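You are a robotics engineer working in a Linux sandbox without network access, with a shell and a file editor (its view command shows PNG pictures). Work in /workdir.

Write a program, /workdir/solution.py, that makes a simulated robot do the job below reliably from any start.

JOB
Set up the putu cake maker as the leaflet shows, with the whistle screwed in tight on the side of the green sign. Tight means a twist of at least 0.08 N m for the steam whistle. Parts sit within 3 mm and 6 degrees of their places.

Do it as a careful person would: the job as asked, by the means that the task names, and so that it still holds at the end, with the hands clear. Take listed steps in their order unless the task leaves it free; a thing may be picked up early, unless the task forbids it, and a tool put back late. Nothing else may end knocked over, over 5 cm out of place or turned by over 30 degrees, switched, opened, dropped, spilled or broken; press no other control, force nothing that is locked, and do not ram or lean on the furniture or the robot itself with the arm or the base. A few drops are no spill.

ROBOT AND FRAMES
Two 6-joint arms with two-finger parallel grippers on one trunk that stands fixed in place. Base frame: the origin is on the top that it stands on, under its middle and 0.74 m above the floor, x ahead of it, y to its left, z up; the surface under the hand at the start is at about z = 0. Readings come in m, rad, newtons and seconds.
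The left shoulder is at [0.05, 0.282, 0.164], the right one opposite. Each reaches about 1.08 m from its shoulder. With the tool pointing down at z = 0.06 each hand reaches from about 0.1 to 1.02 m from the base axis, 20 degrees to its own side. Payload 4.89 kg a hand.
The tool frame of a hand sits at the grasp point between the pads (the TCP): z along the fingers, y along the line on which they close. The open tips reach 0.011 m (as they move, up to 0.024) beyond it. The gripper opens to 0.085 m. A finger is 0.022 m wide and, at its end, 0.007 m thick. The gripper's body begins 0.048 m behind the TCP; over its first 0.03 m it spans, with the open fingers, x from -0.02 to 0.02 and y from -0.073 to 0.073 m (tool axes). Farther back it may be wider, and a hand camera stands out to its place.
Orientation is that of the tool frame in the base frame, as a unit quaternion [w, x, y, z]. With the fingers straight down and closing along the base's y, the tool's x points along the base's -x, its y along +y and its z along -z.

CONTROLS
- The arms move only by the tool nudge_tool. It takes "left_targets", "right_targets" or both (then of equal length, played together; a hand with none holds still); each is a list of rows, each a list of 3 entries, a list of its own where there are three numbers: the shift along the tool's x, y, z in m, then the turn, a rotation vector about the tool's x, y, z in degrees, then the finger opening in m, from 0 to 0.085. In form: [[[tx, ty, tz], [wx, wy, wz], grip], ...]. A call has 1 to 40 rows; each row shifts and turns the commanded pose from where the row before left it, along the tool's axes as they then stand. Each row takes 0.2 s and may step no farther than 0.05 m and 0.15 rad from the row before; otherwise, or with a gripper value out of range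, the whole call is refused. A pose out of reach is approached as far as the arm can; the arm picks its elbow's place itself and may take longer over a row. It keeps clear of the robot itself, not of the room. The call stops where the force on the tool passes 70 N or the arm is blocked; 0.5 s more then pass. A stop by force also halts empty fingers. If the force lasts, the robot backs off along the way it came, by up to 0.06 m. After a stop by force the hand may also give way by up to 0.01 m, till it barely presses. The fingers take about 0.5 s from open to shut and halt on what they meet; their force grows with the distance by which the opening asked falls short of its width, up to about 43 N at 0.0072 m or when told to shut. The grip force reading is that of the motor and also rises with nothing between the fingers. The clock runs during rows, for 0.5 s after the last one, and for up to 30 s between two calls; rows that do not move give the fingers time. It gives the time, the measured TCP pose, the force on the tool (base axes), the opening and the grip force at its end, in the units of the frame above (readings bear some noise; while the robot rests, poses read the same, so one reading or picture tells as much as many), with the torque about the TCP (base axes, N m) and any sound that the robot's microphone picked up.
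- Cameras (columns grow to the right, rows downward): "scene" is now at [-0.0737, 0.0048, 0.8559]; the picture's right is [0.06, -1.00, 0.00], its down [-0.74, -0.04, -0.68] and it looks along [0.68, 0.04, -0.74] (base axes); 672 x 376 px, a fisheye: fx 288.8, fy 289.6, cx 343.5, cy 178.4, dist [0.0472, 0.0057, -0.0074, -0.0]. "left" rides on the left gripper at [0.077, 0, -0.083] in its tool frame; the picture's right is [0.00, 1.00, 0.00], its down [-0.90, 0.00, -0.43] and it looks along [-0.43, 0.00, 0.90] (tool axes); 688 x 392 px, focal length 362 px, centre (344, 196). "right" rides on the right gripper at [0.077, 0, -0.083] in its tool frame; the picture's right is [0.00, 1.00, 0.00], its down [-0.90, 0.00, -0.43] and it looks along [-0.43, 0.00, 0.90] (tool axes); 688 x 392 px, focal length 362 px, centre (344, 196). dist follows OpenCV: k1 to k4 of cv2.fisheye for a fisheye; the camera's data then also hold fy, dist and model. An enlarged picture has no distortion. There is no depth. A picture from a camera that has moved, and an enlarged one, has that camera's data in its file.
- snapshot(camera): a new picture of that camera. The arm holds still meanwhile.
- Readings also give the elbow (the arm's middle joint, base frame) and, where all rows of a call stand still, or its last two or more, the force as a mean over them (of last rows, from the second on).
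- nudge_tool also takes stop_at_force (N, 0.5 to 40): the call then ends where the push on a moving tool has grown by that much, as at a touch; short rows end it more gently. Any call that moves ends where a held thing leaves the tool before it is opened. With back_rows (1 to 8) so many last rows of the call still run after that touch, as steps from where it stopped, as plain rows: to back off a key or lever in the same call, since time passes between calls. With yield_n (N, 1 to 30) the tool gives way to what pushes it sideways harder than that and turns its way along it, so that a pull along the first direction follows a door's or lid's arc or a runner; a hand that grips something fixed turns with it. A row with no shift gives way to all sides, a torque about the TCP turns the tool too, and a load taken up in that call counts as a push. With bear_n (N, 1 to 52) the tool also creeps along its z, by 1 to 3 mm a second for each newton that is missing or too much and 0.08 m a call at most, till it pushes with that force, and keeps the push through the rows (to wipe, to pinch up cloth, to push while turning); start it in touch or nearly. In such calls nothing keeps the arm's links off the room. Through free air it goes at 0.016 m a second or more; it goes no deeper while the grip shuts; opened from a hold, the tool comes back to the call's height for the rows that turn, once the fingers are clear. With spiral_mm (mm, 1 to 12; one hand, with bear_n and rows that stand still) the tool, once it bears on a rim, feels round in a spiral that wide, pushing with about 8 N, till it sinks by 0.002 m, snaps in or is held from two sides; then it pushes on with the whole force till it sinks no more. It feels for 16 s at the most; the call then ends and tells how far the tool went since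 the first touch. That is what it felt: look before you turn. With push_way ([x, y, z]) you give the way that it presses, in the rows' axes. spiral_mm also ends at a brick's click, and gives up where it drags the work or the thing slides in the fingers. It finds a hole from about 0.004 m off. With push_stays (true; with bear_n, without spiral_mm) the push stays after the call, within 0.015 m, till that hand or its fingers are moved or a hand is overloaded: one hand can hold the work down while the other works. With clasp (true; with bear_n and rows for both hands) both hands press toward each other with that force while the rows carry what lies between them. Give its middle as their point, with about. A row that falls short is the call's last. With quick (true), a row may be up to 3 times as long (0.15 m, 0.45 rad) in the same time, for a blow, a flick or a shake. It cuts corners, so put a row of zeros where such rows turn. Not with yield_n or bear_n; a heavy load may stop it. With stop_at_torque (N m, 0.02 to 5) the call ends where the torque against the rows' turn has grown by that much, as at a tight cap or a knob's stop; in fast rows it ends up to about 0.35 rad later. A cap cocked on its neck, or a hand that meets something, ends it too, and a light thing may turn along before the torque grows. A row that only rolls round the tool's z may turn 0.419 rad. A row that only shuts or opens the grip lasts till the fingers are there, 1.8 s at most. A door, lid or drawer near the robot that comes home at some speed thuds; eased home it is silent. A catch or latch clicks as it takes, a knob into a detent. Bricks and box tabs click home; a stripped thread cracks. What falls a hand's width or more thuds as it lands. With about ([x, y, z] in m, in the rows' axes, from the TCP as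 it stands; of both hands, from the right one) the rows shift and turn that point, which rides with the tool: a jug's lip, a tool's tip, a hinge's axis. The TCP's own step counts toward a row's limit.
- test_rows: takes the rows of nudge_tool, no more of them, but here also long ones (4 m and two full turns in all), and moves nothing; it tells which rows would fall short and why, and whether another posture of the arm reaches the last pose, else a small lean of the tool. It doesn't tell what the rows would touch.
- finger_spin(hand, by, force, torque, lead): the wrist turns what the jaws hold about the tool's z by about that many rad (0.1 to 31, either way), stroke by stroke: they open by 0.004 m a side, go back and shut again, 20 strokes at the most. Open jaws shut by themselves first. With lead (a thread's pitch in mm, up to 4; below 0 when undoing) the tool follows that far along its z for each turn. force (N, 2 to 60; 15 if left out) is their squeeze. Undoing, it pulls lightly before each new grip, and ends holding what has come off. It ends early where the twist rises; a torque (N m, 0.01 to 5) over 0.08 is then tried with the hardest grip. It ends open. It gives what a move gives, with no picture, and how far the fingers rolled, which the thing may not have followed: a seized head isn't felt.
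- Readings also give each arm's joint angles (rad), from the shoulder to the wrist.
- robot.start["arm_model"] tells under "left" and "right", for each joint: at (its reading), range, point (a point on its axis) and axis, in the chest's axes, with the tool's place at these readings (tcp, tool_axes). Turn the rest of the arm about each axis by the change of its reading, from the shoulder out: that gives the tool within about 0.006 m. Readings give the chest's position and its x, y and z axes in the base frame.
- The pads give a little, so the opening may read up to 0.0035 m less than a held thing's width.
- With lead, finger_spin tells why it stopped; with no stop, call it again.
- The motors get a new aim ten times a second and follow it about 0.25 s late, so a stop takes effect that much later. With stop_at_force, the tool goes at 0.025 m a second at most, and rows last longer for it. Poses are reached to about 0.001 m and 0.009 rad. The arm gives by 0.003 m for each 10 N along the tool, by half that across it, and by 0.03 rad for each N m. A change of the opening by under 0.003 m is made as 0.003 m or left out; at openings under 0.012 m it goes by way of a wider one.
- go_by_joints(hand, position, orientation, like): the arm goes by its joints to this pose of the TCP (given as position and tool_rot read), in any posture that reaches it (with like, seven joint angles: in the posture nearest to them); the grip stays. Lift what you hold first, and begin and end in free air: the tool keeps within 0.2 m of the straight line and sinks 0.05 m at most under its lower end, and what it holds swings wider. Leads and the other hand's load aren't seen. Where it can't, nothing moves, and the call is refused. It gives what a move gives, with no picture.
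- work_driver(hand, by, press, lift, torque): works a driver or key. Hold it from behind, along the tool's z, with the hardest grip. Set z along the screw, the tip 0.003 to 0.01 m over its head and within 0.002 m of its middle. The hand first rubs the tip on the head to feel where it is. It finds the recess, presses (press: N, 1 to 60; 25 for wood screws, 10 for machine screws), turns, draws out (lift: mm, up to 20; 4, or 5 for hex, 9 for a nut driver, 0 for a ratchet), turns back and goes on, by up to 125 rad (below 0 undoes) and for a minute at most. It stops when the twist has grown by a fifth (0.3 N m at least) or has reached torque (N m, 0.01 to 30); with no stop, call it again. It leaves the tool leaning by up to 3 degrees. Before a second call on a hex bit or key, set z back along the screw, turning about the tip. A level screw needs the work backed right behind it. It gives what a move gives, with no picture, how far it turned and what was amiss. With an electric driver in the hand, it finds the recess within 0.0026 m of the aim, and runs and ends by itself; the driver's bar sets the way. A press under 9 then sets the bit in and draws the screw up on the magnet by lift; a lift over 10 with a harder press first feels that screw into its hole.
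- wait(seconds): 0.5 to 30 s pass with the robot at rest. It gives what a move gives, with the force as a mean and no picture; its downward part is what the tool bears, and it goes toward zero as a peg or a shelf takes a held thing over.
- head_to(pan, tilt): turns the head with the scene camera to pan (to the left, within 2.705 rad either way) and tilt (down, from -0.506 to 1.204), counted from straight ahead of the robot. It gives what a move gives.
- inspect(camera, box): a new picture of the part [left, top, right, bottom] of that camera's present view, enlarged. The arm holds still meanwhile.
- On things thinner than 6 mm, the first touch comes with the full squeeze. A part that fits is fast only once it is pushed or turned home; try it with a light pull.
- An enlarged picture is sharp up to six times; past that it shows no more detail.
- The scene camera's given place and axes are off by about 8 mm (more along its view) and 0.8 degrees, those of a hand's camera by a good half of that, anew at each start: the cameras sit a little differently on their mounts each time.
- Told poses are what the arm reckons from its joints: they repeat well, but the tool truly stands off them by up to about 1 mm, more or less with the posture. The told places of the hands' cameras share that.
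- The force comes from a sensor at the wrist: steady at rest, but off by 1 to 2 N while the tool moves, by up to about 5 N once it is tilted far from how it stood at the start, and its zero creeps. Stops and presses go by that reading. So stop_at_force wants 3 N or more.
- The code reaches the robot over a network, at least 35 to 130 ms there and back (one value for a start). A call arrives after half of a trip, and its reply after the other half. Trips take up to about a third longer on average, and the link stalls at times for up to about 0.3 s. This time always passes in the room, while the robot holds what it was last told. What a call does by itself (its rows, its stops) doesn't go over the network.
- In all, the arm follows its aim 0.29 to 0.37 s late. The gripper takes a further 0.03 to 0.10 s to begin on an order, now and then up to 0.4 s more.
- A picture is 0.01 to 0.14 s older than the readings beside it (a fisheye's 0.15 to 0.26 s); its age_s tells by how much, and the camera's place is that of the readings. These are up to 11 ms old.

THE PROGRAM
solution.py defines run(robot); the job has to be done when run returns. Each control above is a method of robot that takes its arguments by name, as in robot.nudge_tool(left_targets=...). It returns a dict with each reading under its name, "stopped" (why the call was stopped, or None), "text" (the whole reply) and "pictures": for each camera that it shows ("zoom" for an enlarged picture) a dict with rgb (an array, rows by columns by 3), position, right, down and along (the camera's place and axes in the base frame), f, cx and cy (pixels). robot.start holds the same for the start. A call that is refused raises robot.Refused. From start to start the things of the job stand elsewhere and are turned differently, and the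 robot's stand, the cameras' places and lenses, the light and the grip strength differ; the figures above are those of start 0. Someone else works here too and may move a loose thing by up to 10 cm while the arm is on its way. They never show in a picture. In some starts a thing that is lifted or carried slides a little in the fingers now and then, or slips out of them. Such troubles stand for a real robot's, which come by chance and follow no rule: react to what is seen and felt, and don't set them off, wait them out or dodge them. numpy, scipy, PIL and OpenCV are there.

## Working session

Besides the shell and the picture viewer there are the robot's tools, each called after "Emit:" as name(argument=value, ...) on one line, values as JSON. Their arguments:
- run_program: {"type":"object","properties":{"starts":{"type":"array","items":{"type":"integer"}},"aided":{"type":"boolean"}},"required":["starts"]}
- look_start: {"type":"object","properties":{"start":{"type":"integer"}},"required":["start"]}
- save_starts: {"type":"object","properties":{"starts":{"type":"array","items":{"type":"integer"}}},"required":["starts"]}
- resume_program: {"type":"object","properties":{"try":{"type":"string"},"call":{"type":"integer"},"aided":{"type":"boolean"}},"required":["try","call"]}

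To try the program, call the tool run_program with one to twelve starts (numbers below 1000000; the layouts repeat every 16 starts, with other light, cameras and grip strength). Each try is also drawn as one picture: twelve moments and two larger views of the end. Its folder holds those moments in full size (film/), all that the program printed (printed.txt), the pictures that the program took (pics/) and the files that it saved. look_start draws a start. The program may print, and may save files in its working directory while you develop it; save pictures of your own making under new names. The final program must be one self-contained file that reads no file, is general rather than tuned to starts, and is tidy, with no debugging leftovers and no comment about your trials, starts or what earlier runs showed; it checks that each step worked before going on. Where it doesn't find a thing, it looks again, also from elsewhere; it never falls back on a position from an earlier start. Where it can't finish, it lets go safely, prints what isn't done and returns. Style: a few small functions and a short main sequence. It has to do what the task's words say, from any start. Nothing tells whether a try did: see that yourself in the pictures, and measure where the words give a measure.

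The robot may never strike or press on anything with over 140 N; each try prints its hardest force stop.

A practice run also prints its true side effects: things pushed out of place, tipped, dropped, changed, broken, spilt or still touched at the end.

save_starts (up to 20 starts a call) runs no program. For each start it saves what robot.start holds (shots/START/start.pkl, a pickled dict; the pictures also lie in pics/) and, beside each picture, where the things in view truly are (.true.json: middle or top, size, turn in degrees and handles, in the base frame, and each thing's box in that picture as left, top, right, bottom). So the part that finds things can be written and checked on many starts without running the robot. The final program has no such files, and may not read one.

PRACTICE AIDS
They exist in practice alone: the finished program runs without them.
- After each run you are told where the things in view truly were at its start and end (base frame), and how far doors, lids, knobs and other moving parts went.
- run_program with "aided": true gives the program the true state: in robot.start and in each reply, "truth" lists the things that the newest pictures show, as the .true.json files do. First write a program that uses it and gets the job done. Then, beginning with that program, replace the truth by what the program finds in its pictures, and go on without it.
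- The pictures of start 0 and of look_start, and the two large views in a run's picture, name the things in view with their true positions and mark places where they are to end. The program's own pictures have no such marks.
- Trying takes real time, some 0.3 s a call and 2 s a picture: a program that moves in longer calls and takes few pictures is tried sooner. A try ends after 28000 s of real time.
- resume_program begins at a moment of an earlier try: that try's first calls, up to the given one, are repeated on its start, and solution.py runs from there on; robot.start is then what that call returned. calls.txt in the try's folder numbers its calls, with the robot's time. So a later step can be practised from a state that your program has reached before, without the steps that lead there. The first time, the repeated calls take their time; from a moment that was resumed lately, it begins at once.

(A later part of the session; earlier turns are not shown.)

```bash
cd /workdir && cat src/c_view.py src/d_arm.py
```

```text
# ---------------------------------------------------------------- pictures

def sample(image, pixels):
    """The image's values between its pixels; zero outside of it."""
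    at = np.ascontiguousarray(pixels, np.float32).reshape(len(pixels), -1, 2)
    return cv2.remap(image, at, None, cv2.INTER_LINEAR).reshape(pixels.shape[:-1] + image.shape[2:])


def edginess(slopes, across):
    """How steeply the colours change in this direction, and how much that is like an edge (0 to 1)."""
    (xx, xy, yy), (nx, ny) = np.moveaxis(slopes, -1, 0), np.moveaxis(across, -1, 0)
    steep, faint = np.maximum(xx * nx * nx + 2 * xy * nx * ny + yy * ny * ny, 0), 3.0
    return np.sqrt(steep), np.maximum(4 * steep - 3 * (xx + yy), 0) / (xx + yy + faint ** 2)


class View:
    """A picture, the pose of the camera that took it, and the things that may stand in its way."""
    BEARINGS = np.arange(12) * np.pi / 12

    def __init__(self, rgb, camera, f, centre, covers=(), known=()):
        self.rgb, self.camera, self.f, self.centre = rgb, camera, f, np.array(centre)
        self.eye, self.size, self.covers, self.known = camera[:3, 3], np.array(rgb.shape[1::-1]), list(covers), known
        smooth = cv2.GaussianBlur(np.float32(rgb), (0, 0), 0.7)
        dx, dy = (cv2.Sobel(smooth, -1, *order, scale=1 / 8) for order in ((1, 0), (0, 1)))
        self.warmth = np.log((smooth[..., 0] + 8) / (smooth[..., 2] + 8))
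        self.glare = smooth[..., 0] > 248
        self.slopes = np.dstack([(dx * dx).mean(2), (dx * dy).mean(2), (dy * dy).mean(2)])
        for thing in known:
            points, along = thing.outline(self.eye)
            ends = np.stack([self.pixels(points + s * along) for s in (-0.5, 0.5)], 1)[self.shows(points)]
            cv2.polylines(self.slopes, np.int32(ends.round()), False, 0, int(2 + 3 * MM * self.scale(thing.middle)))

    def among(self, things):
        view = copy(self)
        view.covers = self.covers + list(things)
        return view

    def besides(self, things):
        """The view without the edges that these things account for."""
        return View(self.rgb, self.camera, self.f, self.centre, self.covers + things, things)

    def reduced(self, factor):
        factor = min(factor, 1)
        rgb = cv2.resize(self.rgb, None, fx=factor, fy=factor, interpolation=cv2.INTER_AREA)
        return View(rgb, self.camera, self.f * factor, (self.centre + 0.5) * factor - 0.5, self.covers, self.known)

    def pixels(self, points):
        local = (points - self.eye) @ self.camera[:3, :3]
        return self.centre + self.f * local[..., :2] / np.maximum(local[..., 2:], 1e-3)

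    def on_level(self, pixels, height):
        """The points at this height that these pixels show."""
        rays = np.insert((pixels - self.centre) / self.f, 2, 1, -1) @ self.camera[:3, :3].T
        return self.eye + rays * (height - self.eye[2]) / np.minimum(rays[..., 2:], -1e-3)

    def scale(self, point):
        """Pixels per m at this point."""
        return self.f / max((point - self.eye) @ self.camera[:3, 2], 0.05)

    def shows(self, points, but=None):
        at = self.pixels(points)
        shown = ((at > 2) & (at < self.size - 3)).all(1)
        nearer = points + 3 * MM * (self.eye - points) / norm(self.eye - points, axis=1, keepdims=True)
        for cover in self.covers:
            if cover.shape is not but:
                shown[shown] = ~cover.hides(self.eye, nearer[shown])
        return shown

    def colours(self, points):
        return sample(self.rgb, self.pixels(points)).astype(float)

    def across(self, points, along):
        """The direction across each edge, in the picture."""
        step = self.pixels(points + 0.1 * along) - self.pixels(points)
        return step[:, ::-1] * [-1, 1] / np.maximum(norm(step, axis=1, keepdims=True), 1e-9)

    def outline(self, thing):
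        """The points of the thing's outline that show, the directions across it, and how nearly that is enough."""
        points, along = thing.outline(self.eye)
        shown, lengths = self.shows(points), norm(along, axis=1)
        enough = min(lengths[shown].sum() / np.clip(0.4 * lengths.sum(), 0.01, 0.22), 1)
        return points[shown], self.across(points[shown], along[shown]), enough

    def nearest_edges(self, points, across, reach):
        """For each point, how many pixels off the picture's edge lies, and how clear that edge is."""
        steps = np.linspace(-1, 1, 2 * int(min(1.5 * reach + 2, 24)) + 1) * (1.5 * reach + 2)
        at = self.pixels(points)[:, None] + steps[:, None] * across[:, None]
        steep, clear = edginess(sample(self.slopes, at), across[:, None])
        before, here, after = steep[:, :-2], steep[:, 1:-1], steep[:, 2:]
        clear = clear[:, 1:-1] * ((here > before) & (here >= after))
        off = steps[1:-1] + (steps[1] - steps[0]) * np.clip(
            (after - before) / np.maximum(4 * here - 2 * before - 2 * after, 1e-9), -0.5, 0.5)
        best = np.arange(len(points)), (clear * np.sqrt(here) * np.exp(-(off / reach) ** 2)).argmax(1)
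        return off[best], clear[best]

    @cached_property
    def edge_maps(self):
        """For each of the bearings, where edges lie across it."""
        return np.float32([edginess(self.slopes, np.float32(level(a)[:2]))[1] for a in self.BEARINGS])

    @cached_property
    def wide_edge_maps(self):
        wide = np.array([cv2.GaussianBlur(cv2.dilate(m, np.ones((2, 2))), (3, 3), 0) for m in self.edge_maps])
        wide[:, [0, -1]] = wide[:, :, [0, -1]] = 0
        return wide

    def tinted(self, tint):
        """Where the picture has this tint, or is too bright to tell."""
        return np.float32((self.warmth > tint[0]) & (self.warmth < tint[1]) | self.glare)

    def cells(self, points, shifts):
        """The row and the column in which each point lies after each shift."""
        x, y, z = (np.float32(shifts @ axis)[:, None] + np.float32((points - self.eye) @ axis)
                   for axis in self.camera[:3, :3].T)
        z = np.float32(self.f) / np.maximum(z, 0.01)
        u, v = (np.clip(a * z + np.float32(c + 1), 0, int(n) - 1).astype(np.int32)
                for a, c, n in zip((x, y), self.centre, self.size))
        return v, u

    def matches(self, thing, shifts):
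        """Roughly how well the thing's outline and tint fit, for each of these shifts."""
        points, along = thing.outline(self.eye)
        points, along = (a[np.linspace(0, len(a) - 1, 80).astype(int)] for a in (points, along))
        maps = np.round(heading(self.across(points, along)) / self.BEARINGS[1]).astype(int) % len(self.BEARINGS)
        tinted = self.tinted(thing.shape.tint)[self.cells(carried(thing.pose, thing.shape.core[:16]), shifts)]
        return self.wide_edge_maps[(maps, *self.cells(points, shifts))].mean(1) * np.minimum(tinted.mean(1) / 0.6, 1)

    def ground(self, pixels):
        """The points just above the board, or the lid, that these pixels show."""
        points = self.on_level(pixels, 13 * MM)
        for lid in [thing for thing in self.known if LID.solids[0] in thing.shape.solids]:
            above = self.on_level(pixels, lid.pose[2, 3] + MM)
            points = np.where(LID.solids[0].distance(lid.local(above))[:, None] < 10 * MM, above, points)
        return points

    def strange_places(self):
        """Places on the table where strong edges run all ways, as around a small part. The clearest comes first."""
        columns, lines = (np.arange(1, n, 3) for n in self.size)
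        ground = self.ground(grid(columns, lines))
        plain = self.shows(ground, but=BOARD) & (TABLE.distance(ground * [1, 1, 0]) < MM)
        plain = cv2.resize(np.uint8(plain).reshape(len(columns), -1).T, self.size, interpolation=cv2.INTER_NEAREST)
        steep = self.slopes[..., 0] + self.slopes[..., 2]
        strong = np.minimum(steep / 12 ** 2, 1) * cv2.erode(plain, np.ones((7, 7)))
        blur = 12 * MM * self.scale(self.on_level(self.centre, 0))
        near = np.array([cv2.GaussianBlur(m * strong, (0, 0), blur) for m in self.edge_maps])
        mixed = np.sqrt(near * np.roll(near, len(near) // 2, 0)).mean(0)
        peaks = np.argwhere((mixed == cv2.dilate(mixed, np.ones((int(4 * blur),) * 2))) & (mixed > 0.022))
        return self.ground(np.float64(peaks[np.argsort(-mixed[tuple(peaks.T)]), ::-1]))


def rated(views, thing):
    """The thing, scored by the share of its outline that lies on edges, in the direction where that is least.

    It scores less if little of it is in view, or if it has the wrong tint."""
    found, whole, tinted, most = np.zeros(1), 5, [np.zeros(1)], 0
    for view in views:
        points, across, enough = view.outline(thing)
        core = carried(thing.pose, thing.shape.core)
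        if len(points) > 7:
            width = max(1.0, 0.3 * MM * view.scale(thing.middle))
            off, clear = view.nearest_edges(points, across, width)
            weights = np.cos(heading(across)[:, None] - View.BEARINGS) ** 2
            found, whole = found + clear * np.exp(-(off / width) ** 2 / 2) @ weights, whole + weights.sum(0)
            most = max(most, enough)
            tinted.append(sample(view.tinted(thing.shape.tint), view.pixels(core))[view.shows(core)])
    score = np.min(found / whole) * most * min(1, np.concatenate(tinted).mean() / 0.45)
    return Thing(thing.shape, thing.pose, score)


def refine(views, thing, reach, shift, turn, rounds=8):
    """The thing, moved till its outline lies on the pictures' edges.

    Edges are taken from as far as reach at first. The pose is expected to be off by about shift and turn."""
    moved, stiffness = np.zeros(6), 1 / np.square(np.r_[shift * np.ones(3), turn * np.ones(3)])
    for k in range(rounds):
        A, b = np.diag(stiffness), -moved * stiffness
        for view in views:
            points, across, _ = view.outline(thing)
            if len(points) > 7:
                first = max(reach * view.scale(thing.middle), 1.2)
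                width = first * (1.2 / first) ** min(1, k / (rounds - 3))
                off, clear = view.nearest_edges(points, across, width)
                slope = np.stack([((view.pixels(points + 1e-5 * e) - view.pixels(points)) * across).sum(1)
                                  for e in (X, Y, Z)], 1) / 1e-5
                J = np.c_[slope, np.cross(points - thing.middle, slope)]
                weight = clear / (1 + (1.5 * off / width) ** 2) ** 2 / width ** 2
                A, b = A + J.T * weight @ J, b + J.T @ (weight * off)
        step = np.linalg.solve(A, b)
        thing, moved = Thing(thing.shape, shifted(turned(thing.pose, step[3:], thing.middle), step[:3])), moved + step
    return rated(views, thing)


def best(things):
    return max(things, key=lambda thing: thing.score)


def search(views, guesses, shifts, step, shift, turn, tries):
    """The best fit that comes of trying each guess at each of the shifts, which lie a step apart."""
    coarse = [view.reduced(2 / step / view.scale(guesses[0].middle)) for view in views]
    scores = np.array([sum(view.matches(guess, shifts) for view in coarse) for guess in guesses])
    fits, least = [], 0.6 * scores.max()
    while len(fits) < tries and (not fits or scores.max() > least):
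        k, at = np.unravel_index(scores.argmax(), scores.shape)
        scores[k, norm(shifts - shifts[at], axis=1) < 2.5 * step] = 0
        guess = Thing(guesses[k].shape, shifted(guesses[k].pose, shifts[at]))
        fits.append(refine(views, guess, 1.2 * step, shift, turn, 10))
    return best(fits)


def track(views, guesses, shifts, step, shift, turn):
    """The best fit of a thing that is most likely still as first guessed."""
    still, moved = refine(views, guesses[0], step, shift, turn), search(views, guesses, shifts, step, shift, turn, 3)
    return moved if moved.score > still.score + 0.02 else still


def around(reach, step):
    """Level shifts, as far as this."""
    steps = np.arange(-reach, reach + step / 2, step)
    shifts = grid(steps, steps, [0])
    return shifts[norm(shifts, axis=1) < reach + step / 2]


def polish(view, part):
    """The best fit that comes of jogging the part's pose and refining it again."""
    for _ in range(3):
        jogs = [turned(part.pose, s * 9 * DEG * part.pose[:3, k], part.middle) for k in (0, 1) for s in (-1, 1)]
        jogs += [shifted(part.pose, s * 0.02 * (view.eye - part.middle)) for s in (-1, 1)]
        better = best(refine([view], Thing(part.shape, jog), 2.5 * MM, 5 * MM, 0.2) for jog in jogs)
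        if better.score < part.score + 0.02:
            break
        part = better
    return part


def identify(view, place, shapes=PARTS, reach=0.04):
    """The small part that best fits the picture near this place on the ground, however it stands or lies."""
    fits, ray = [], (view.eye - place) / (view.eye - place)[2]
    for shape in shapes:
        turns = [spin @ pose(turn=tilt * DEG * Y) for tilt in TILTS[shape]
                 for spin in spins(1 if tilt % 180 == 0 else 16 if tilt < 80 else 40)]
        guesses = [Thing(shape, turn @ pose(-shape.middle)) for turn in turns]
        guesses = [Thing(shape, shifted(g.pose, place - g.skin[:, 2].min() * ray)) for g in guesses]
        upright, other = (search([view], some, around(reach, 2 * MM), 2 * MM, 5 * MM, 0.2, tries)
                          for some, tries in ((guesses[:1], 2), (guesses[1:], 3)))
        fits.append(other if other.score > upright.score + 0.05 else upright)
    return polish(view, best(fits))


# ---------------------------------------------------------------- arms

DOWN, OPEN, SHOULDER = pose(turn=np.pi * Y), 0.085, 0.138


class Arm:
    """One arm: its readings, its links, its moves and its camera."""

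    def __init__(self, robot, side):
        self.robot, self.side, self.sign = robot, side, 1 if side == "left" else -1
        self.base = np.add(robot.start["arm_model"][side]["point"][0], robot.start["chest position"])
        self.home = pose((0.36, 0.286 * self.sign, 0.58), 15 * DEG * Y) @ DOWN
        self.opening, self.load, self.grip, self.gains = OPEN, None, 0, np.ones(3)
        self.read(robot.start)
        told = robot.start["pictures"][side]
        camera = pose(told["position"], turn_of(np.c_[told["right"], told["down"], told["along"]]))
        self.mount = inverse(self.tool) @ camera

    def read(self, reply):
        w, *xyz = reply[f"{self.side}_tool_rot"]
        self.tool = pose(reply[f"{self.side}_position"], Rotation.from_quat([*xyz, w]).as_rotvec())
        self.width = reply[f"{self.side}_grip_width"]
        return reply["stopped"]

    @property
    def held(self):
        return Thing(self.load.shape, self.tool @ self.load.pose)

    def posture(self, tool):
        """The links and the wrist's roll for this pose of the tool; no links if it is out of reach."""
        along = tool[:3, 2]
        wrist = tool[:3, 3] - 0.242 * along
        out = (wrist - self.base)[:2]
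        left = level(heading(out) + self.sign * np.arcsin(0.134 / max(norm(out), 0.134)) + np.pi / 2)
        inward, link = -self.sign * left, unit(np.cross(along, left))
        bend = wrist - 0.1 * link
        span = bend - 0.134 * inward - self.base
        roll = np.arctan2(tool[:3, 1] @ link, -tool[:3, 0] @ link)
        if norm(out) < 0.17 or not 0.2 < norm(span) < 0.805:
            return None, roll
        first = (0.425 ** 2 - 0.392 ** 2 + span @ span) / (2 * norm(span))
        elbow = self.base + first * unit(span) + np.sqrt(0.425 ** 2 - first ** 2) * unit(np.cross(span, left))
        shoulder = self.base + SHOULDER * inward
        return Rods((self.base - 0.08 * Z, self.base, 0.07), (self.base, shoulder, 0.06),
                    (shoulder, elbow + SHOULDER * inward, 0.08), (elbow + SHOULDER * inward, elbow, 0.07),
                    (elbow, self.base + span, 0.055), (self.base + span, bend, 0.053), (bend, wrist, 0.053),
                    (wrist, wrist + 0.08 * along, 0.05)), roll

    def burden(self, tool, opening, load=None):
        """The hand and its load, with the tool at this pose."""
        return [Thing(hand(round(opening, 3)), tool)] + ([Thing(load.shape, tool @ load.pose)] if load else [])

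    def body(self, tool, margin=0):
        """The hand, its load and the links, with the tool at this pose."""
        things, links = self.burden(tool, self.width, self.load), self.posture(tool)[0]
        if links:
            links.radii += margin
            things.append(Thing(Shape("arm", [links]), pose()))
        return things

    def strain(self, tool):
        """How far the tool is out of the range where the arm works with ease."""
        wrist = tool[..., :2, 3] - 0.242 * tool[..., :2, 2]
        return 3 * np.maximum(np.abs(norm(wrist - self.base[:2], axis=-1) - 0.42) - 0.08, 0)

    def stance(self, tool):
        """The tool's place, lean and yaw, with the yaw counted the way round that the wrist can go."""
        tilt, bearing = lean(-Z, tool[:3, 2]), heading(tool[:3, 3] - 0.242 * tool[:3, 2] - self.base)
        yaw, guess = heading(-(pose(turn=-tilt) @ tool)[:3, 0]), bearing - self.posture(tool)[1]
        return np.r_[tool[:3, 3], tilt, guess + (yaw - guess + np.pi) % (2 * np.pi) - np.pi]

    def glide(self, *poses, step=0.04):
        """Poses at short steps along straight lines, from just after the first of these to the last."""
        stances, path = [self.stance(T) for T in poses], []
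        for a, b in zip(stances, stances[1:]):
            change = b - a
            count = int(max(norm(change[:3]) / step, (norm(change[3:6]) + abs(change[6])) / 0.13)) + 1
            path += [pose(s[:3], s[3:6]) @ pose(turn=s[6] * Z) @ DOWN for s in np.linspace(a, b, count + 1)[1:]]
        return path

    def rows(self, path):
        steps = [inverse(a) @ b for a, b in zip([self.tool] + path, path)]
        return [[step[:3, 3].tolist(), (turn_of(step) / DEG).tolist(), float(self.opening)] for step in steps]

    def reaches(self, path):
        sparse = path[::-1][::len(path) // 40 + 1][::-1]
        try:
            reply = self.robot.test_rows(**{f"{self.side}_targets": self.rows(sparse)})
        except self.robot.Refused:
            return False
        return "every row is in reach" in reply["text"]

    def nudge(self, rows, **options):
        return self.read(self.robot.nudge_tool(**{f"{self.side}_targets": rows}, **options))

    def follow(self, path):
        """Runs along the path and comes to rest."""
        rows = self.rows(path + path[-1:])
        for first in range(0, len(rows), 40):
            if stopped := self.nudge(rows[first:first + 40]):
                raise Trouble(f"the {self.side} arm was stopped: {stopped}")

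    def move(self, goal, step=0.04):
        self.follow(self.glide(self.tool, goal, step=step))

    def feel(self, goal, step, force):
        """Moves to the goal, but stops at a touch. Returns why it stopped, if it did."""
        return self.nudge(self.rows(self.glide(self.tool, goal, step=step)), stop_at_force=force)

    def wiggle(self, way):
        """Presses lightly this way and feels round till the load sinks."""
        self.nudge(self.rows([self.tool]), bear_n=8, spiral_mm=3, push_way=(way @ self.tool[:3, :3]).tolist())

    def spin(self):
        """Gives what is between the fingers one turn inward. Returns whether it has come tight."""
        reply = self.robot.finger_spin(hand=self.side, by=2 * np.pi, force=20, torque=0.13, lead=1.5)
        return "torque asked for" in (self.read(reply) or "")

    def set_fingers(self, opening):
        self.opening = min(max(opening, 0), OPEN)
        self.nudge([[[0, 0, 0], [0, 0, 0], float(self.opening)]] * 2)

    def picture(self, about=None, size=None):
        """What the camera sees: all of it, or enlarged to show this much around a point."""
        camera = self.tool @ self.mount
        if about is None:
            taken = self.robot.snapshot(camera=self.side)["pictures"][self.side]
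        else:
            x, y, z = carried(inverse(camera), about)
            frame = np.array([688, 392])
            half = frame / 2 * np.clip(362 * size / z / frame[1], 1 / 6, 1)
            middle = np.clip(frame / 2 + 362 * np.array([x, y]) / z, half, frame - half)
            corners = np.r_[middle - half, middle + half].round().astype(int).tolist()
            taken = self.robot.inspect(camera=self.side, box=corners)["pictures"]["zoom"]
        whole, *rest = self.body(self.tool)
        covers = [Thing(Shape("fingers", whole.shape.solids[:6]), self.tool)] + rest
        rgb = np.float32(taken["rgb"] * self.gains)
        return View(rgb, camera, taken["f"], (taken["cx"] - 0.5, taken["cy"] - 0.5), covers)

    def calibrate(self, least):
        """Finds where the camera truly sits on its mount, and its colour cast, from how it sees the grey pads."""
        self.set_fingers(0.045)
        view = self.picture(carried(self.tool, 12 * MM * Z), 0.075)
        view.covers = []
        across = np.arange(-14, 14, 0.8)
        shifts = grid(across, across, np.arange(-24, 24, 2)) * MM @ view.camera[:3, :3].T
        seen = search([view], [Thing(pads(self.width), self.tool)], shifts, 0.8 * MM, 12 * MM, 0.01, 6)
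        sides = np.concatenate(on_fingers(self.width, grid([11], [3, 4, 5], range(-34, -6)))) * MM
        self.set_fingers(OPEN)
        if seen.score < least:
            raise Trouble(f"the {self.side} finger pads don't show clearly")
        grey = np.median(view.colours(carried(seen.pose, sides)), 0) + 8
        self.mount, self.gains = inverse(seen.pose) @ view.camera, self.gains * grey[0] / grey
```

```bash
cd /workdir && cat src/e_bench.py src/f_survey.py
```

```text
# ---------------------------------------------------------------- moving among things

def between(a, b, wide=0.04):
    """The gap between two things, as long as it isn't wide."""
    gaps = [wide]
    if norm(a.middle - b.middle) < a.shape.radius + b.shape.radius + wide:
        for skin, other in (a.skin, b), (b.skin, a):
            near = skin[norm(skin - other.middle, axis=1) < other.shape.radius + wide]
            gaps.append(other.distance(near).min(initial=wide))
    return min(gaps)


def clearance(arm, obstacles, opening, load, tool):
    """How far the arm stays clear with its tool at this pose; below zero where it can't be."""
    links, roll = arm.posture(tool)
    if links is None or abs(roll) > 2.95:
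        return -1
    burden, obstacles = arm.burden(tool, opening, load), obstacles + [MAST, TABLE]
    gap = 20 * (min((t.distance(links.centres) - links.radii).min() for t in obstacles + burden[1:]) - 6 * MM)
    return gap if gap < 0 else min(gap, *(between(a, b) for a in burden for b in obstacles))


class Bench:
    """The things on the table, as last seen, and the two arms among them."""
    ATTITUDES = np.array([pose(turn=tilt * DEG * way[:3, 0]) @ spin @ DOWN for tilt in (0, 25, 50)
                          for way in spins(8 if tilt else 1) for spin in spins(8)])

    def __init__(self, robot):
        self.arms = [Arm(robot, "left"), Arm(robot, "right")]
        self.things, self.maker, self.filled, self.troubles = [], None, [], (Trouble, robot.Refused, ValueError)
        self.mishaps, self.dice, self.dead_ends = 0, np.random.default_rng(0), []

    def varied(self, costs):
        """The costs, jumbled after mishaps so that the next try goes another way."""
        return costs + 0.4 * self.mishaps * self.dice.random(len(costs))

    def doubt(self, arm, tool):
        """A cost for how often the arm has found no way to a posture like this."""
        wrists = [carried(goal, -0.24 * Z) for other, goal in self.dead_ends if other is arm]
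        count = sum(norm((carried(tool, -0.28 * Z) - wrist)[:2]) < 0.05 for wrist in wrists)
        return 3 * count if count < 2 else np.inf

    def all(self, *shapes):
        return [thing for thing in self.things if thing.shape in shapes]

    def set_filled(self, seats):
        """Takes note of which seats on the lid hold their parts."""
        self.filled, self.maker.shape = seats, assembled(seats)

    def holder(self):
        return next((arm for arm in self.arms if arm.load), None)

    def other(self, arm):
        return self.arms[arm is self.arms[0]]

    def without(self, thing):
        return [other for other in self.things if other is not thing]

    def on_board(self, but):
        """The other things, with only the stands of the board."""
        stands = Shape("stands", BOARD.solids[1:])
        return [Thing(stands, thing.pose) if thing.shape is BOARD else thing for thing in self.without(but)]

    def obstacles(self, arm, but=None):
        """What the arm has to keep clear of once the other arm is at home."""
        other = self.other(arm)
        return self.without(but) + other.body(other.home, 0.02)

    def routes(self, arm, goal):
        """Ways to the goal, in legs: up, across and down. The later ones slant away from the shoulder."""
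        low = [min(t.skin[:, 2].min() for t in arm.burden(T, arm.opening, arm.load)) for T in (arm.tool, goal)]
        direct = [0] if norm((goal - arm.tool)[:2, 3]) < 0.03 else []
        for away, hub, height in product((0, 0.08), (None, 0.3, 0.45), direct + [0.11, 0.15, 0.2, 0.25, 0.31]):
            first, last = (shifted(T, max(height - z, 0) * Z + away * level(heading(T[:3, 3] - arm.base)))
                           for T, z in zip((arm.tool, goal), low))
            via = [shifted(DOWN, [hub, (first[1, 3] + last[1, 3]) / 2, max(first[2, 3], last[2, 3])])] if hub else []
            yield [(arm.tool, first), (first, *via, last), (last, goal)]

    def travel(self, arm, goal):
        """Takes the arm to the goal by the first route that is clear. The other arm makes way."""
        other = self.other(arm)
        if goal is not arm.home:
            self.park(other)
        gap = partial(clearance, arm, self.things + other.body(other.tool), max(arm.width, arm.opening), arm.load)
        ends = [(end, max(min(gap(end), 15 * MM) - 3 * MM, least))
                for end, least in ((arm.tool, -2), (goal, -2 if goal is arm.home else MM))]

        def clear(tool):
            """Near its ends, the route may come as close to things as they do."""
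            return gap(tool) > min(20 * MM, *(need + 0.15 * norm((tool - end)[:2, 3]) for end, need in ends))

        for route in self.routes(arm, goal):
            legs = [arm.glide(*leg) for leg in route]
            path = [T for leg in legs for T in leg + leg[-1:] * (len(leg) > 1)]
            if all(map(clear, path)) and arm.reaches(path):
                return arm.follow(path)
        self.dead_ends.append((arm, goal))
        raise Trouble(f"the {arm.side} arm has no clear way")

    def reaches(self, arm, goal):
        """Whether the robot lets the arm go straight on to the goal."""
        reached = arm.reaches(arm.glide(arm.tool, goal))
        self.dead_ends += [] if reached else [(arm, goal)]
        return reached

    def park(self, arm):
        if apart(arm.tool, arm.home)[0] > 0.02:
            self.travel(arm, arm.home)

    def face(self, point, distance, side=Z):
        """Brings a camera to look at the point from about that side. Returns its arm."""
        options, costs = list(product(self.arms, self.ATTITUDES)), []
        obstacles = {arm: self.obstacles(arm) for arm in self.arms}
        for k, (arm, attitude) in enumerate(options):
            camera = attitude @ arm.mount
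            tool = shifted(attitude, point - carried(camera, distance * Z))
            options[k] = arm, tool
            effort = 0.4 * apart(tool, DOWN)[1] + arm.strain(tool) + bool(arm.load)
            costs.append(3 * angle(-camera[:3, 2], side) + effort)

        def surcharge(k):
            arm, tool = options[k]
            if clearance(arm, obstacles[arm], OPEN, arm.load, tool) < 0.03:
                return np.inf
            covers = [t for t in obstacles[arm] + arm.body(tool)[1:] + [MAST] if t.distance(point) > 15 * MM]
            eye, near = (tool @ arm.mount)[:3, 3], point + 0.04 * around(1, 1) + 0.04 * unit(side)
            return 6 * np.any([thing.hides(eye, near) for thing in covers], 0).mean()

        for k, _ in islice(by_cost(self.varied(np.array(costs)), surcharge), 6):
            with suppress(Trouble):
                self.travel(*options[k])
                return options[k][0]
        raise Trouble("no camera gets a view")

    def picture(self, arm, about=None, size=None):
        other = self.other(arm)
        return arm.picture(about, size).among(other.body(other.tool))


# ---------------------------------------------------------------- finding things

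ASLANT = Z - 0.6 * X
SPOTS = np.insert([(0.2, -0.15), (0.38, 0.22), (0.38, -0.4), (0.42, -0.1), (0.2, 0.2), (0.22, -0.42), (0.55, -0.4),
                   (0.4, 0.45), (0.1, -0.05), (0.4, -0.62)], 2, 0, 1)
# How high a large thing's origin is, how it may be turned (degrees), and its range in x and in y.
WHERE = {BOARD: ([0], range(-105, -74), (0.2, 0.5), (-0.4, 0.2)),
         LEAFLET: ([0], range(-110, -69, 2), (0.5, 0.8), (-0.5, 0.5)),
         LID: ([0.024], range(0, 180, 4), (0.05, 0.65), (-0.55, 0.4)),
         BOILER: ([0.087], range(0, 180, 4), (0.05, 0.6), (-0.55, 0.4))}


def find_large(bench, views, shape, heights, yaws, xs, ys):
    """Finds a large thing that stands about level. Adds views from elsewhere as long as it doesn't show."""
    middle, give = [np.mean(xs), np.mean(ys), heights[0]], np.array([1, 1, 1 if heights[0] else 0.01])
    others = [thing for thing in bench.things if thing.shape is not shape]
    guesses = [Thing(shape, pose(middle, yaw * DEG * Z)) for yaw in yaws]
    shifts = grid(np.arange(*xs, 8 * MM), np.arange(*ys, 8 * MM), heights) - middle
    for spot in SPOTS[:7]:
        if len(views) > 1:
            thing = search([view.besides(others) for view in views], guesses, shifts, 8 * MM,
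                           12 * MM * give, 0.05 * give[[2, 2, 0]], 8)
            if thing.score > FOUND:
                return thing
        views.append(bench.picture(bench.face(spot, 0.55)))
    raise Trouble(f"the {shape.name} isn't in sight")


def find_again(bench, view, thing):
    """Finds a large thing that has been moved or has fallen."""
    (x, y, z), yaw, views = thing.pose[:3, 3], heading(thing.pose[:3, 0]) / DEG, [view]
    heights, turn = ([0.024, 0.06, 0.097], 90) if thing.shape is LID else ([z], 24)
    thing.pose = find_large(bench, views, thing.shape, heights, yaw + np.arange(-turn, turn, 4),
                            (x - 0.14, x + 0.14), (y - 0.14, y + 0.14)).pose
    if thing.shape is LID:
        turn_to_hole(views, thing)


def turn_to_hole(views, lid):
    """Gives the lid the one of its two turns that has the whistle's hole where the pictures show a dark spot."""
    def darkness(turn):
        rim, middle = (carried(turn, ring(radius, 0, 0, WHISTLE_HOLE)[0]) for radius in (9, 2))
        return sum(np.log((np.median(view.colours(rim)) + 8) / (np.median(view.colours(middle)) + 8))
                   for view in views if view.shows(rim).all())
    lid.pose = max(lid.pose @ spins(2), key=darkness)


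def turn_to_sign(bench):
    """Looks at the boiler's long walls till the green sign shows, and gives it the turn that agrees."""
    boiler, wall = bench.maker, grid(np.arange(-75, 76, 3), [-55], np.arange(-52, -20, 2)) * MM
    for slope in (0.6, 0.6, 1.0, 1.0):
        sign = carried(boiler.pose, wall)
        arm = bench.face(sign.mean(0), 0.35, Z - slope * boiler.pose[:3, 1])
        view = bench.picture(arm).among(bench.things)
        red, green, blue = view.colours(sign)[view.shows(sign)].T
        if np.sum(green > 1.15 * np.maximum(red, blue) + 3) > 0.2 * len(green) + 30:
            return
        boiler.pose = boiler.pose @ pose(turn=np.pi * Z)
    raise Trouble("the green sign isn't in sight")


def levelled(thing):
    """The thing's pose if it stood level on the board."""
    return pose([*thing.pose[:2, 3], 12 * MM - thing.shape.skin[:, 2].min()], heading(thing.pose[:3, 0]) * Z)


def sight(bench, views, least=0.8 * FOUND):
    """Fits the maker's pose anew."""
    maker, step = bench.maker, 1.5 * MM
    poses = [levelled(maker) @ pose(turn=yaw * DEG * Z) for yaw in (0, -2, 2, -4, 4)] + [maker.pose]
    fit = track([view.among(bench.without(maker)) for view in views], [Thing(maker.shape, T) for T in poses],
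                around(15 * MM, step), step, np.array([4, 4, 1]) * MM, np.array([0.004, 0.004, 0.03]))
    if fit.score < least:
        raise Trouble(f"the {maker.shape.name} is no longer where it was")
    maker.pose = fit.pose


def measure(bench, boiler):
    """Fits the boiler's pose closely, as the lid will hide it."""
    arm = bench.face(boiler.pose[:3, 3], 0.3)
    sight(bench, [bench.picture(arm, carried(boiler.pose, x * X), 0.16) for x in (-0.08, 0.08)], 0.5)


def gone(bench, view, thing):
    """Whether the view shows the thing's place without the thing."""
    view = view.among(bench.without(thing))
    return view.outline(thing)[2] == 1 and not refine([view], thing, 2 * MM, 2 * MM, 0.03).credible


def settled(view, part, things):
    """A fallen part rests on the table, the board or the lid. That tells its distance best, and its tilt if flat."""
    error = LYING.get(part.shape, 360) * DEG - angle(part.axis, Z)
    flat, ray = abs(error) < 8 * DEG, view.eye - part.middle
    lying = Thing(part.shape, turned(part.pose, flat * error * unit(np.cross(Z, part.axis)), part.middle))
    foot = part.middle if flat else min(part.skin, key=lambda point: point[2])
    tops = [12 * MM] + [thing.pose[2, 3] for thing in things if LID.solids[0] in thing.shape.solids]
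    floor = max([z for z in tops for t in things if t.distance(np.r_[foot[:2], z - MM]) < 0], default=0)
    sunk = floor - lying.skin[:, 2].min()
    if part.axis[2] < 0.7 and -4 * MM < sunk < 15 * MM:
        return Thing(part.shape, shifted(lying.pose, sunk * ray / ray[2]), part.score)
    return part


def scan(bench, spot, side=Z):
    """Looks down at a spot and brings up to date which small parts lie around it."""
    arm = bench.face(spot, 0.48, side)
    whole, tried = bench.picture(arm), []
    feet = np.array([arm.base for arm in bench.arms] + [MAST.middle])

    def within(place, reach):
        off_robot = place[0] > 0.02 and norm((place - feet)[:, :2], axis=1).min() > 0.105
        return off_robot and norm((place - spot)[:2]) < reach

    for part in bench.all(*PARTS):
        if within(part.middle, 0.25) and gone(bench, whole, part):
            if not recheck(bench, bench.picture(arm, part.middle, 0.14), part):
                bench.things.remove(part)
    while len(tried) < 16:
        fresh = [place for place in whole.besides(bench.things).strange_places()
                 if within(place, 0.3) and all(norm(place - old) > 0.025 for old in tried)]
        if not fresh:
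            return
        tried.append(fresh[0])
        view = bench.picture(arm, fresh[0] + 0.02 * unit(whole.eye - fresh[0]), 0.14)
        part = settled(view, identify(view.besides(bench.things), fresh[0]), bench.things)
        solid = [thing for thing in bench.things if thing.shape is not BOARD or part.axis[2] < 0.9]
        free = all(between(part, t) > (-4 if t.shape in PARTS or part.score < FOUND else -9) * MM for t in solid)
        if part.credible and within(part.middle, 0.35) and free:
            bench.things.append(part)


def look_again(bench, spot):
    """Brings up to date what is known of all things around a spot, and of the uppermost parts on the maker."""
    view = bench.picture(bench.face(spot, 0.48))
    for thing in [bench.maker, *bench.all(LID)]:
        if gone(bench, view, thing):
            find_again(bench, view, thing)
    for seat in {seat.place[0]: seat for seat in bench.filled}.values():
        if seat.shape is not WHISTLE and gone(bench, view, part := Thing(seat.shape, seat.poses[0])):
            bench.set_filled([other for other in bench.filled if other is not seat])
            bench.things.append(part)
    scan(bench, spot)


def survey(bench):
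    """Finds everything on the table."""
    bench.things, views = [], [bench.picture(arm) for arm in bench.arms]
    views.append(bench.picture(bench.face(SPOTS[0], 0.55)))
    for shape, where in WHERE.items():
        bench.things.append(find_large(bench, views, shape, *where))
    board, _, lid, boiler = bench.things
    turn_to_hole(views, lid)
    for x in (0.28, 0, -0.28):
        with suppress(Trouble):
            scan(bench, carried(board.pose, [x, 0.03, 0]))
    bench.maker = boiler


def recheck(bench, view, thing, reach=15 * MM, likely=()):
    """Fits the thing's pose anew, starting also from other likely poses. Returns whether it is still about there.

    The maker is too long to show whole from near, so a poorer fit tells that it is there."""
    others, step = bench.without(thing), max(2 * MM, thing.shape.radius / 60)
    guesses, turn = [Thing(thing.shape, T) for T in (*likely, thing.pose)], 0.1 if thing.shape in PARTS else 0.02
    fit = track([view.among(others)], guesses, around(reach, step), step, 4 * MM, turn)
    if thing.shape in PARTS and fit.score < 0.45:
        place = view.on_level(view.pixels(thing.middle), thing.skin[:, 2].min())
        fit = best([polish(view.among(others), fit), identify(view.besides(others), place, [thing.shape], 0.03)])
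    thing.pose, thing.score = (settled(view, fit, others) if fit.credible else thing).pose, fit.score
    return fit.credible or (thing is bench.maker and fit.score > 0.22)
```

```bash
cd /workdir && cat src/g_plan.py src/h_steps.py
```

```text
# ---------------------------------------------------------------- planning

@dataclass(eq=False)
class Seat:
    """Where a part belongs: its place on a thing, how deep it goes in and how far short of that it may be let go."""
    shape: Shape
    place: np.ndarray
    depth: float
    short: float
    on: Thing
    turns: np.ndarray

    @property
    def poses(self):
        return self.on.pose @ pose(self.place) @ self.turns

    def above(self, k, load, height):
        """The tool's pose that holds the load this high over the seat's pose number k."""
        return shifted(self.poses[k] @ inverse(load.pose), height * self.on.axis)

    def offset(self, part):
        return self.on.local(part.middle) - self.place - part.shape.middle

    def holds(self, part):
        """Whether the part is in the seat, as far as a picture can tell."""
        slack = 2 if self.shape is WHISTLE else 1
        return np.all(np.abs(self.offset(part)) < np.array([2.5, 2.5, 4]) * MM * slack) and (
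            apart(self.poses, part.pose)[1].min() < 10 * DEG * slack)


@dataclass(eq=False)
class Grasp:
    """The tool's pose in a part's frame, and the part's width there."""
    pose: np.ndarray
    width: float
    cost: float = 0.0


# How high up a part is gripped, how wide it is there, how far the tips may reach past that point (mm), and a cost.
GRIPS = {BOILER: [(-12, 3, 10, 0)],
         LID: [(14, 22, 10, 0)],
         WHISTLE: [(47, 19, 14, 0), (43, 19, 5, 1.4), (22, 16, 5, 2)],
         NOZZLE: [(33.75, 45, 11, 0), (4, 15, 4, 3)],
         STRAINER: [(11, 27, 5.5, 0), (1, 37, 7, 0.2), (17, 27, 4, 1.5)],
         MOULD: [(45, 38, 18, 0), (15, 38, 18, 0)]}
BACK, ROOM, MOST_LEAN = pose(-0.08 * Z), 14 * MM, 64 * DEG


@lru_cache(maxsize=None)
def grasps(shape):
    """All ways to grip a round part across, end to end or by its rim, the lid by its knob and the boiler by a wall."""
    if shape.tint is MIXED:
        return [grasp for grasp in grasps(LID) if not grasp.cost and all(
            between(Thing(hand(grasp.width + ROOM), grasp.pose @ pose(z * Z)), Thing(shape, pose())) > 2 * MM
            for z in (0, -0.03))]
    walls = [turn @ pose(53.5 * MM * Y) @ spin for turn, spin in product(spins(2), repeat=2)]
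    found, frames = [], {BOILER: walls, LID: pose(KNOB * MM * Y) @ spins(24)}.get(shape, spins(24))
    for (height, width, bite, cost), less, slant in product(GRIPS[shape], (0, 2.5, 6, 10), range(-165, 181, 15)):
        G = pose(height * MM * Z, slant * DEG * Y) @ DOWN @ pose(((bite - less) * MM - tip(width * MM)) * Z)
        if bite - less > 2 and between(Thing(hand((width + 2) * MM), frames[0] @ G), Thing(shape, pose())) > 0.6 * MM:
            found += [Grasp(frame @ G, width * MM, cost + 2 * less / bite) for frame in frames]
    if length := {WHISTLE: 59 * MM, MOULD: 60 * MM}.get(shape):
        ends = pose(shape.middle, np.pi / 2 * X) @ pose((5 * MM - tip(length)) * Z)
        found += [Grasp(frame @ ends @ spin, length, 3) for frame in frames for spin in spins(2)]
    for slant, side in product((-1, 0, 1), (-1, 1)) if shape is NOZZLE else ():
        rim = pose(np.array([0, 20 * side, 30]) * MM, 47 * slant * DEG * Y) @ DOWN @ pose([slant / 100, 0, -tip(0)])
        found += [Grasp(frame @ rim, 6 * MM, 3.5) for frame in frames]
    return found


def awkwardness(arm, tools):
    """A cost for each pose of the tool: for its lean, its turn and its reach."""
    tilt = np.arccos(np.clip(-tools[:, 2, 2], -1, 1))
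    cost = 0.5 * tilt + 1.5 * tilt ** 2 + 0.1 * (1 + tools[:, 0, 0]) + arm.strain(tools)
    return np.where(tilt < MOST_LEAN, cost, np.inf)


class Planner:
    """Weighs up grasps and ways to put a part down, as things stand now."""

    def __init__(self, bench, part=None):
        self.bench, self.known = bench, {}
        self.obstacles = {arm: bench.obstacles(arm, part) for arm in bench.arms}

    def risk(self, arm, tool, opening, load=None):
        """A cost for how near the arm comes to things at this pose and on its ways to and from it."""
        key = arm, opening, (tool.round(4) + 0).tobytes()
            gap = partial(clearance, arm, self.obstacles[arm], opening)
            ways = [(None, tool @ BACK), (None, shifted(tool, 0.012 * Z))]
            ways += [(load, shifted(tool, z * Z)) for z in (0.04, 0.1)]
            fits = abs(arm.posture(tool)[1]) < 2.6 and gap(None, tool) > 0.8 * MM
            least = min(gap(*way) for way in ways) if fits else 0
            self.known[key] = max(12 * MM / least - 1, 0) + self.bench.doubt(arm, tool) if least > 2 * MM else np.inf

    def way(self, arm, grasp, seat):
        """The number of the best of the seat's poses for a part held like this, and its cost."""
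        tools, load = pose(seat.short * Z) @ seat.poses @ grasp.pose, Thing(seat.shape, inverse(grasp.pose))

        def surcharge(k):
            risk = self.risk(arm, tools[k], grasp.width + 8 * MM, load)
            return max(risk, self.risk(arm, tools[k], grasp.width)) if risk < np.inf else risk

        return next(by_cost(awkwardness(arm, tools), surcharge), (None, np.inf))

    def grasp(self, part, seat):
        """The arm and the grasp that best take the part to the seat, if any does."""
        choices = grasps(part.shape)
        tools = part.pose @ np.array([grasp.pose for grasp in choices])
        upright = (-seat.poses[:, 2] @ inverse(part.pose) @ tools[:, :, 2].T).max(0)
        extra = [grasp.cost for grasp in choices] + np.where(upright > np.cos(MOST_LEAN), 2 * (1 - upright), np.inf)
        options = list(product(self.bench.arms, range(len(choices))))

        def surcharge(k):
            arm, n = options[k]
            risk = self.risk(arm, tools[n], choices[n].width + ROOM)
            return risk + self.way(arm, choices[n], seat)[1] if risk < np.inf else risk

        costs = np.concatenate([awkwardness(arm, tools) + extra for arm in self.bench.arms])
        for k, _ in by_cost(self.bench.varied(costs), surcharge):
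            return options[k][0], choices[options[k][1]]
        return None


def seats_on(maker):
    """The seats on the lid, in the leaflet's order."""
    either_end = np.concatenate([spins(24), spins(24) @ pose(60 * MM * Z, np.pi * X)])
    rows = (NOZZLE, -14, 14, 6, spins(24)), (STRAINER, 14, 11, 7.5, spins(24)), (MOULD, 16, 20, 5, either_end)
    return [Seat(WHISTLE, np.array([0, WHISTLE_HOLE, -9]) * MM, 9 * MM, 6 * MM, maker, spins(24))] + [
        Seat(shape, np.array([x, 0, z]) * MM, depth * MM, short * MM, maker, turns)
        for shape, z, depth, short, turns in rows for x in HOLES]


def roomy_place(bench, boiler, cramped):
    """The nearest place to drag the boiler to where it is well on the board and no shoulder can meet the maker.

    The cramped parts are to get more room."""
    def gaps(shape, frame, points):
        near = points[norm(points - frame[:3, 3], axis=1) < 0.35]
        return Thing(shape, frame).distance(near - shifts[..., None, :]).min(-1, initial=1)

    board, = bench.all(BOARD)
    flat = levelled(boiler)
    shifts = spins(36)[:, None, :3, 0] * np.arange(0, 0.16, 5 * MM)[:, None]
    sweeps = np.concatenate([arm.base + SHOULDER * spins(72)[:, :3, 0] for arm in bench.arms])
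    shoulders = np.min([gaps(assembled(seats_on(boiler)), T @ pose(3 * MM * Z), sweeps) for T in flat @ spins(2)], 0)
    rooms = {thing: gaps(BOILER, flat, thing.skin) for thing in bench.on_board(boiler) + [MAST]}
    places = board.local(flat[:3, 3] + shifts)
    costs = norm(shifts, axis=-1) + sum(weight * np.maximum(lack, 0) for weight, lack in (
        (20, 0.092 - shoulders), (5, np.abs(places[..., 1]) - 0.135), (1, 0.025 - np.min(list(rooms.values()), 0)),
        *((6, rooms[part][0, 0] + 0.05 - rooms[part]) for part in cramped)))
    for room in rooms.values():
        costs[np.minimum.accumulate(room, 1) < min(10 * MM, room[0, 0] - MM)] = np.inf
    turn = pose(turn=turn_of(inverse(board.pose) @ flat))
    return Seat(BOILER, places.reshape(-1, 3)[costs.argmin()], 0, 0, board, turn[None])


def resting_places(bench, part):
    """Ways to put the part on a free place of the board, the most upright first."""
    board, = bench.all(BOARD)
    spots = grid(np.arange(-380, 381, 20), np.arange(-120, 121, 20), [12]) * MM
    above = carried(board.pose, spots) + 0.04 * Z
    room = np.min([thing.distance(above) + 0.03 * (thing.shape in PARTS) for thing in bench.on_board(part)], 0)
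    handy = [0.4, -0.05, 0.05] + 0.12 * np.sin(2 * bench.mishaps) * Y
    merit = np.minimum(room, 0.11) - 0.2 * norm(above - handy, axis=1)
    for tilt in [*RESTS[part.shape], angle(part.axis, Z) / DEG] if part.shape in RESTS else []:
        lying = pose(turn=tilt * DEG * Y) @ pose(-part.shape.middle)
        lying = shifted(lying, -Thing(part.shape, lying).skin[:, 2].min() * Z)
        turns = (spins(12 if tilt else 1)[:, None] @ lying @ spins(24)).reshape(-1, 4, 4)
        yield Seat(part.shape, spots[merit.argmax()], 0, 3 * MM, board, turns)


# ---------------------------------------------------------------- taking and placing

def close_in(arm, goal):
    """Moves the open fingers forward to the goal, unless they touch something before they are about there."""
    arm.move(goal @ pose(-0.045 * Z))
    if arm.feel(goal, 0.005, 5) and apart(arm.tool, goal)[0] > 3.5 * MM:
        arm.move(goal @ BACK)
        raise Trouble("the fingers met something")


def reach_for(bench, part, seat):
    """Brings open fingers around the part, looking at it anew on the way. Returns the arm and its grasp, if any.

    The grasp is one that takes the part to the seat, or else to where it is easier to take."""
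    for _ in range(4):
        planner, targets = Planner(bench, part), chain([seat], resting_places(bench, part))
        arm, grasp = next(filter(None, (planner.grasp(part, target) for target in targets)), (None, None))
        if not arm:
            return None, None
        arm.opening, expected = grasp.width + ROOM, part.pose
        bench.travel(arm, part.pose @ grasp.pose @ (BACK @ BACK if part is bench.maker else BACK))
        if not recheck(bench, bench.picture(arm, part.middle, 2 * part.shape.radius + 0.05), part):
            raise Trouble(f"the {part.shape.name} is no longer where it was")
        goal = part.pose @ grasp.pose
        near = np.all(np.less(apart(part.pose, expected), (12 * MM, 8 * DEG)))
        if near and Planner(bench, part).risk(arm, goal, arm.opening) < np.inf and bench.reaches(arm, goal):
            close_in(arm, goal)
            return arm, grasp
    raise Trouble(f"the {part.shape.name} doesn't look the same twice")


def grip(bench, part, seat):
    """Grips the part on its way to the seat. Returns the arm, unless there is no way."""
    arm, grasp = reach_for(bench, part, seat)
    if arm:
        arm.set_fingers(0)
        if abs(arm.width - grasp.width) > min(4 * MM, 0.6 * grasp.width):
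            let_go(arm, grasp.width + ROOM)
            raise Trouble(f"the fingers missed the {part.shape.name}")
    return arm


def lift(bench, arm, part):
    bench.things.remove(part)
    arm.load, arm.grip = Thing(part.shape, inverse(arm.tool) @ part.pose), arm.width
    arm.move(shifted(arm.tool, 0.05 * Z), 0.015)
    return arm


def let_go(arm, opening):
    arm.set_fingers(opening)
    arm.load = None
    arm.move(arm.tool @ BACK, 0.02)


def check_load(arm, view):
    """Fits the load's pose in the fingers anew, as it may have slid."""
    view.covers = [cover for cover in view.covers if cover.shape is not arm.load.shape]
    held, steps = arm.held, np.arange(-16, 17, 1.5) * MM
    guesses = [Thing(held.shape, turned(held.pose, a * DEG * arm.tool[:3, 1], arm.tool[:3, 3])) for a in (0, -9, 9)]
    fit = track([view], guesses, grid(steps, [0], steps) @ arm.tool[:3, :3].T, 1.5 * MM, 3 * MM, 0.05)
    fit = polish(view, fit) if fit.score < 0.42 else fit
    if fit.score < 0.8 * FOUND:
        raise Trouble(f"the {held.shape.name} doesn't show in the fingers")
    arm.load.pose = inverse(arm.tool) @ fit.pose


def lower(arm, seat, k):
    """Lowers the load by feel till it rests in the seat. Where it catches on the rim, it is eased in.

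    Finger tips that come down on the rim are raised off it, or they would wedge in it as they open."""
    def lacking():
        return (arm.tool - above(0))[:3, 3] @ seat.on.axis

    above = partial(seat.above, k, arm.load)
    arm.move(above(seat.depth + 5 * MM), 0.015)
    arm.move(above(seat.depth + 4 * MM))
    touched = arm.feel(above(-5 * MM), 0.001, 4)
    if seat.short < lacking() < seat.depth + 3 * MM:
        touched = arm.feel(shifted(arm.tool, -(lacking() + 5 * MM) * seat.on.axis), 0.001, 7)
    if seat.short < lacking() < seat.depth + 3 * MM:
        arm.wiggle(-seat.on.axis)
    if not touched or lacking() > seat.short:
        arm.move(above(seat.depth + 0.02), 0.015)
        raise Trouble(f"the {seat.shape.name} doesn't go in")
    if between(arm.body(arm.tool)[0], seat.on) < MM:
        arm.move(shifted(arm.tool, 2.5 * MM * seat.on.axis))


def put(bench, arm, seat):
    """Carries the load to the seat, looks at both, and puts it in. Returns the part, unless there is no way."""
    for _ in range(3):
        k, _ = Planner(bench).way(arm, Grasp(inverse(arm.load.pose), arm.grip), seat)
        if k is None:
            break
        above = partial(seat.above, k, arm.load)
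        bench.travel(arm, above(seat.depth + 0.035))
        view = bench.picture(arm, carried(seat.poses[k], 0.03 * Z), 2 * seat.shape.radius + 0.09)
        if seat.on.shape not in (BOARD, BOILER):
            sight(bench, [view])
        check_load(arm, view)
        if Planner(bench).risk(arm, above(seat.short), arm.grip) < np.inf and bench.reaches(arm, above(0)):
            lower(arm, seat, k)
            bench.things.append(arm.held)
            let_go(arm, arm.grip + 8 * MM)
            return bench.things[-1]
    return None


def mistaken(view, mould, maker):
    """Whether a mould's fit lies only on the rings of the parts below its seat, which a view from aside tells."""
    aside = angle(view.eye - mould.middle, maker.axis) > 10 * DEG
    return aside and rated([view.besides([maker])], mould).score < 0.05


def sits(bench, arm, part, seat):
    """Looks whether the part sits in its seat."""
    view = bench.picture(arm, part.middle, 2 * part.shape.radius + 0.08)
    if seat.shape is not LID:
        sight(bench, [view])
    recheck(bench, view, part, 8 * MM, [seat.poses[apart(seat.poses, part.pose)[1].argmin()]])
    if part.shape is MOULD and mistaken(view, part, bench.maker):
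        part.score = 0
    return part.credible and seat.holds(part)


def screw_in(bench, whistle, seat):
    """Grips the whistle in line with its hole and turns it till it is tight."""
    height = seat.on.local(whistle.pose[:3, 3])[2] - seat.place[2] + 33 * MM + tip(19 * MM)
    planner, grasp = Planner(bench, whistle), Grasp(pose(height * Z) @ DOWN, 19 * MM)
    arm = min(bench.arms, key=lambda arm: planner.way(arm, grasp, seat)[1] - apart(arm.tool, arm.home)[0])
    k, arm.opening = planner.way(arm, grasp, seat)[0], grasp.width + ROOM
    if k is None:
        raise Trouble("there is no way to turn the whistle")
    bench.travel(arm, seat.poses[k] @ grasp.pose @ BACK)
    sight(bench, [bench.picture(arm, seat.poses[k][:3, 3], 0.16)])
    close_in(arm, seat.poses[k] @ grasp.pose)
    tight = any(arm.spin() for _ in range(6))
    let_go(arm, grasp.width + ROOM)
    whistle.pose = seat.poses[k]
    if not (sits(bench, arm, whistle, seat) and tight and seat.offset(whistle)[2] < 2.5 * MM):
        raise Trouble("the whistle isn't screwed home")
```

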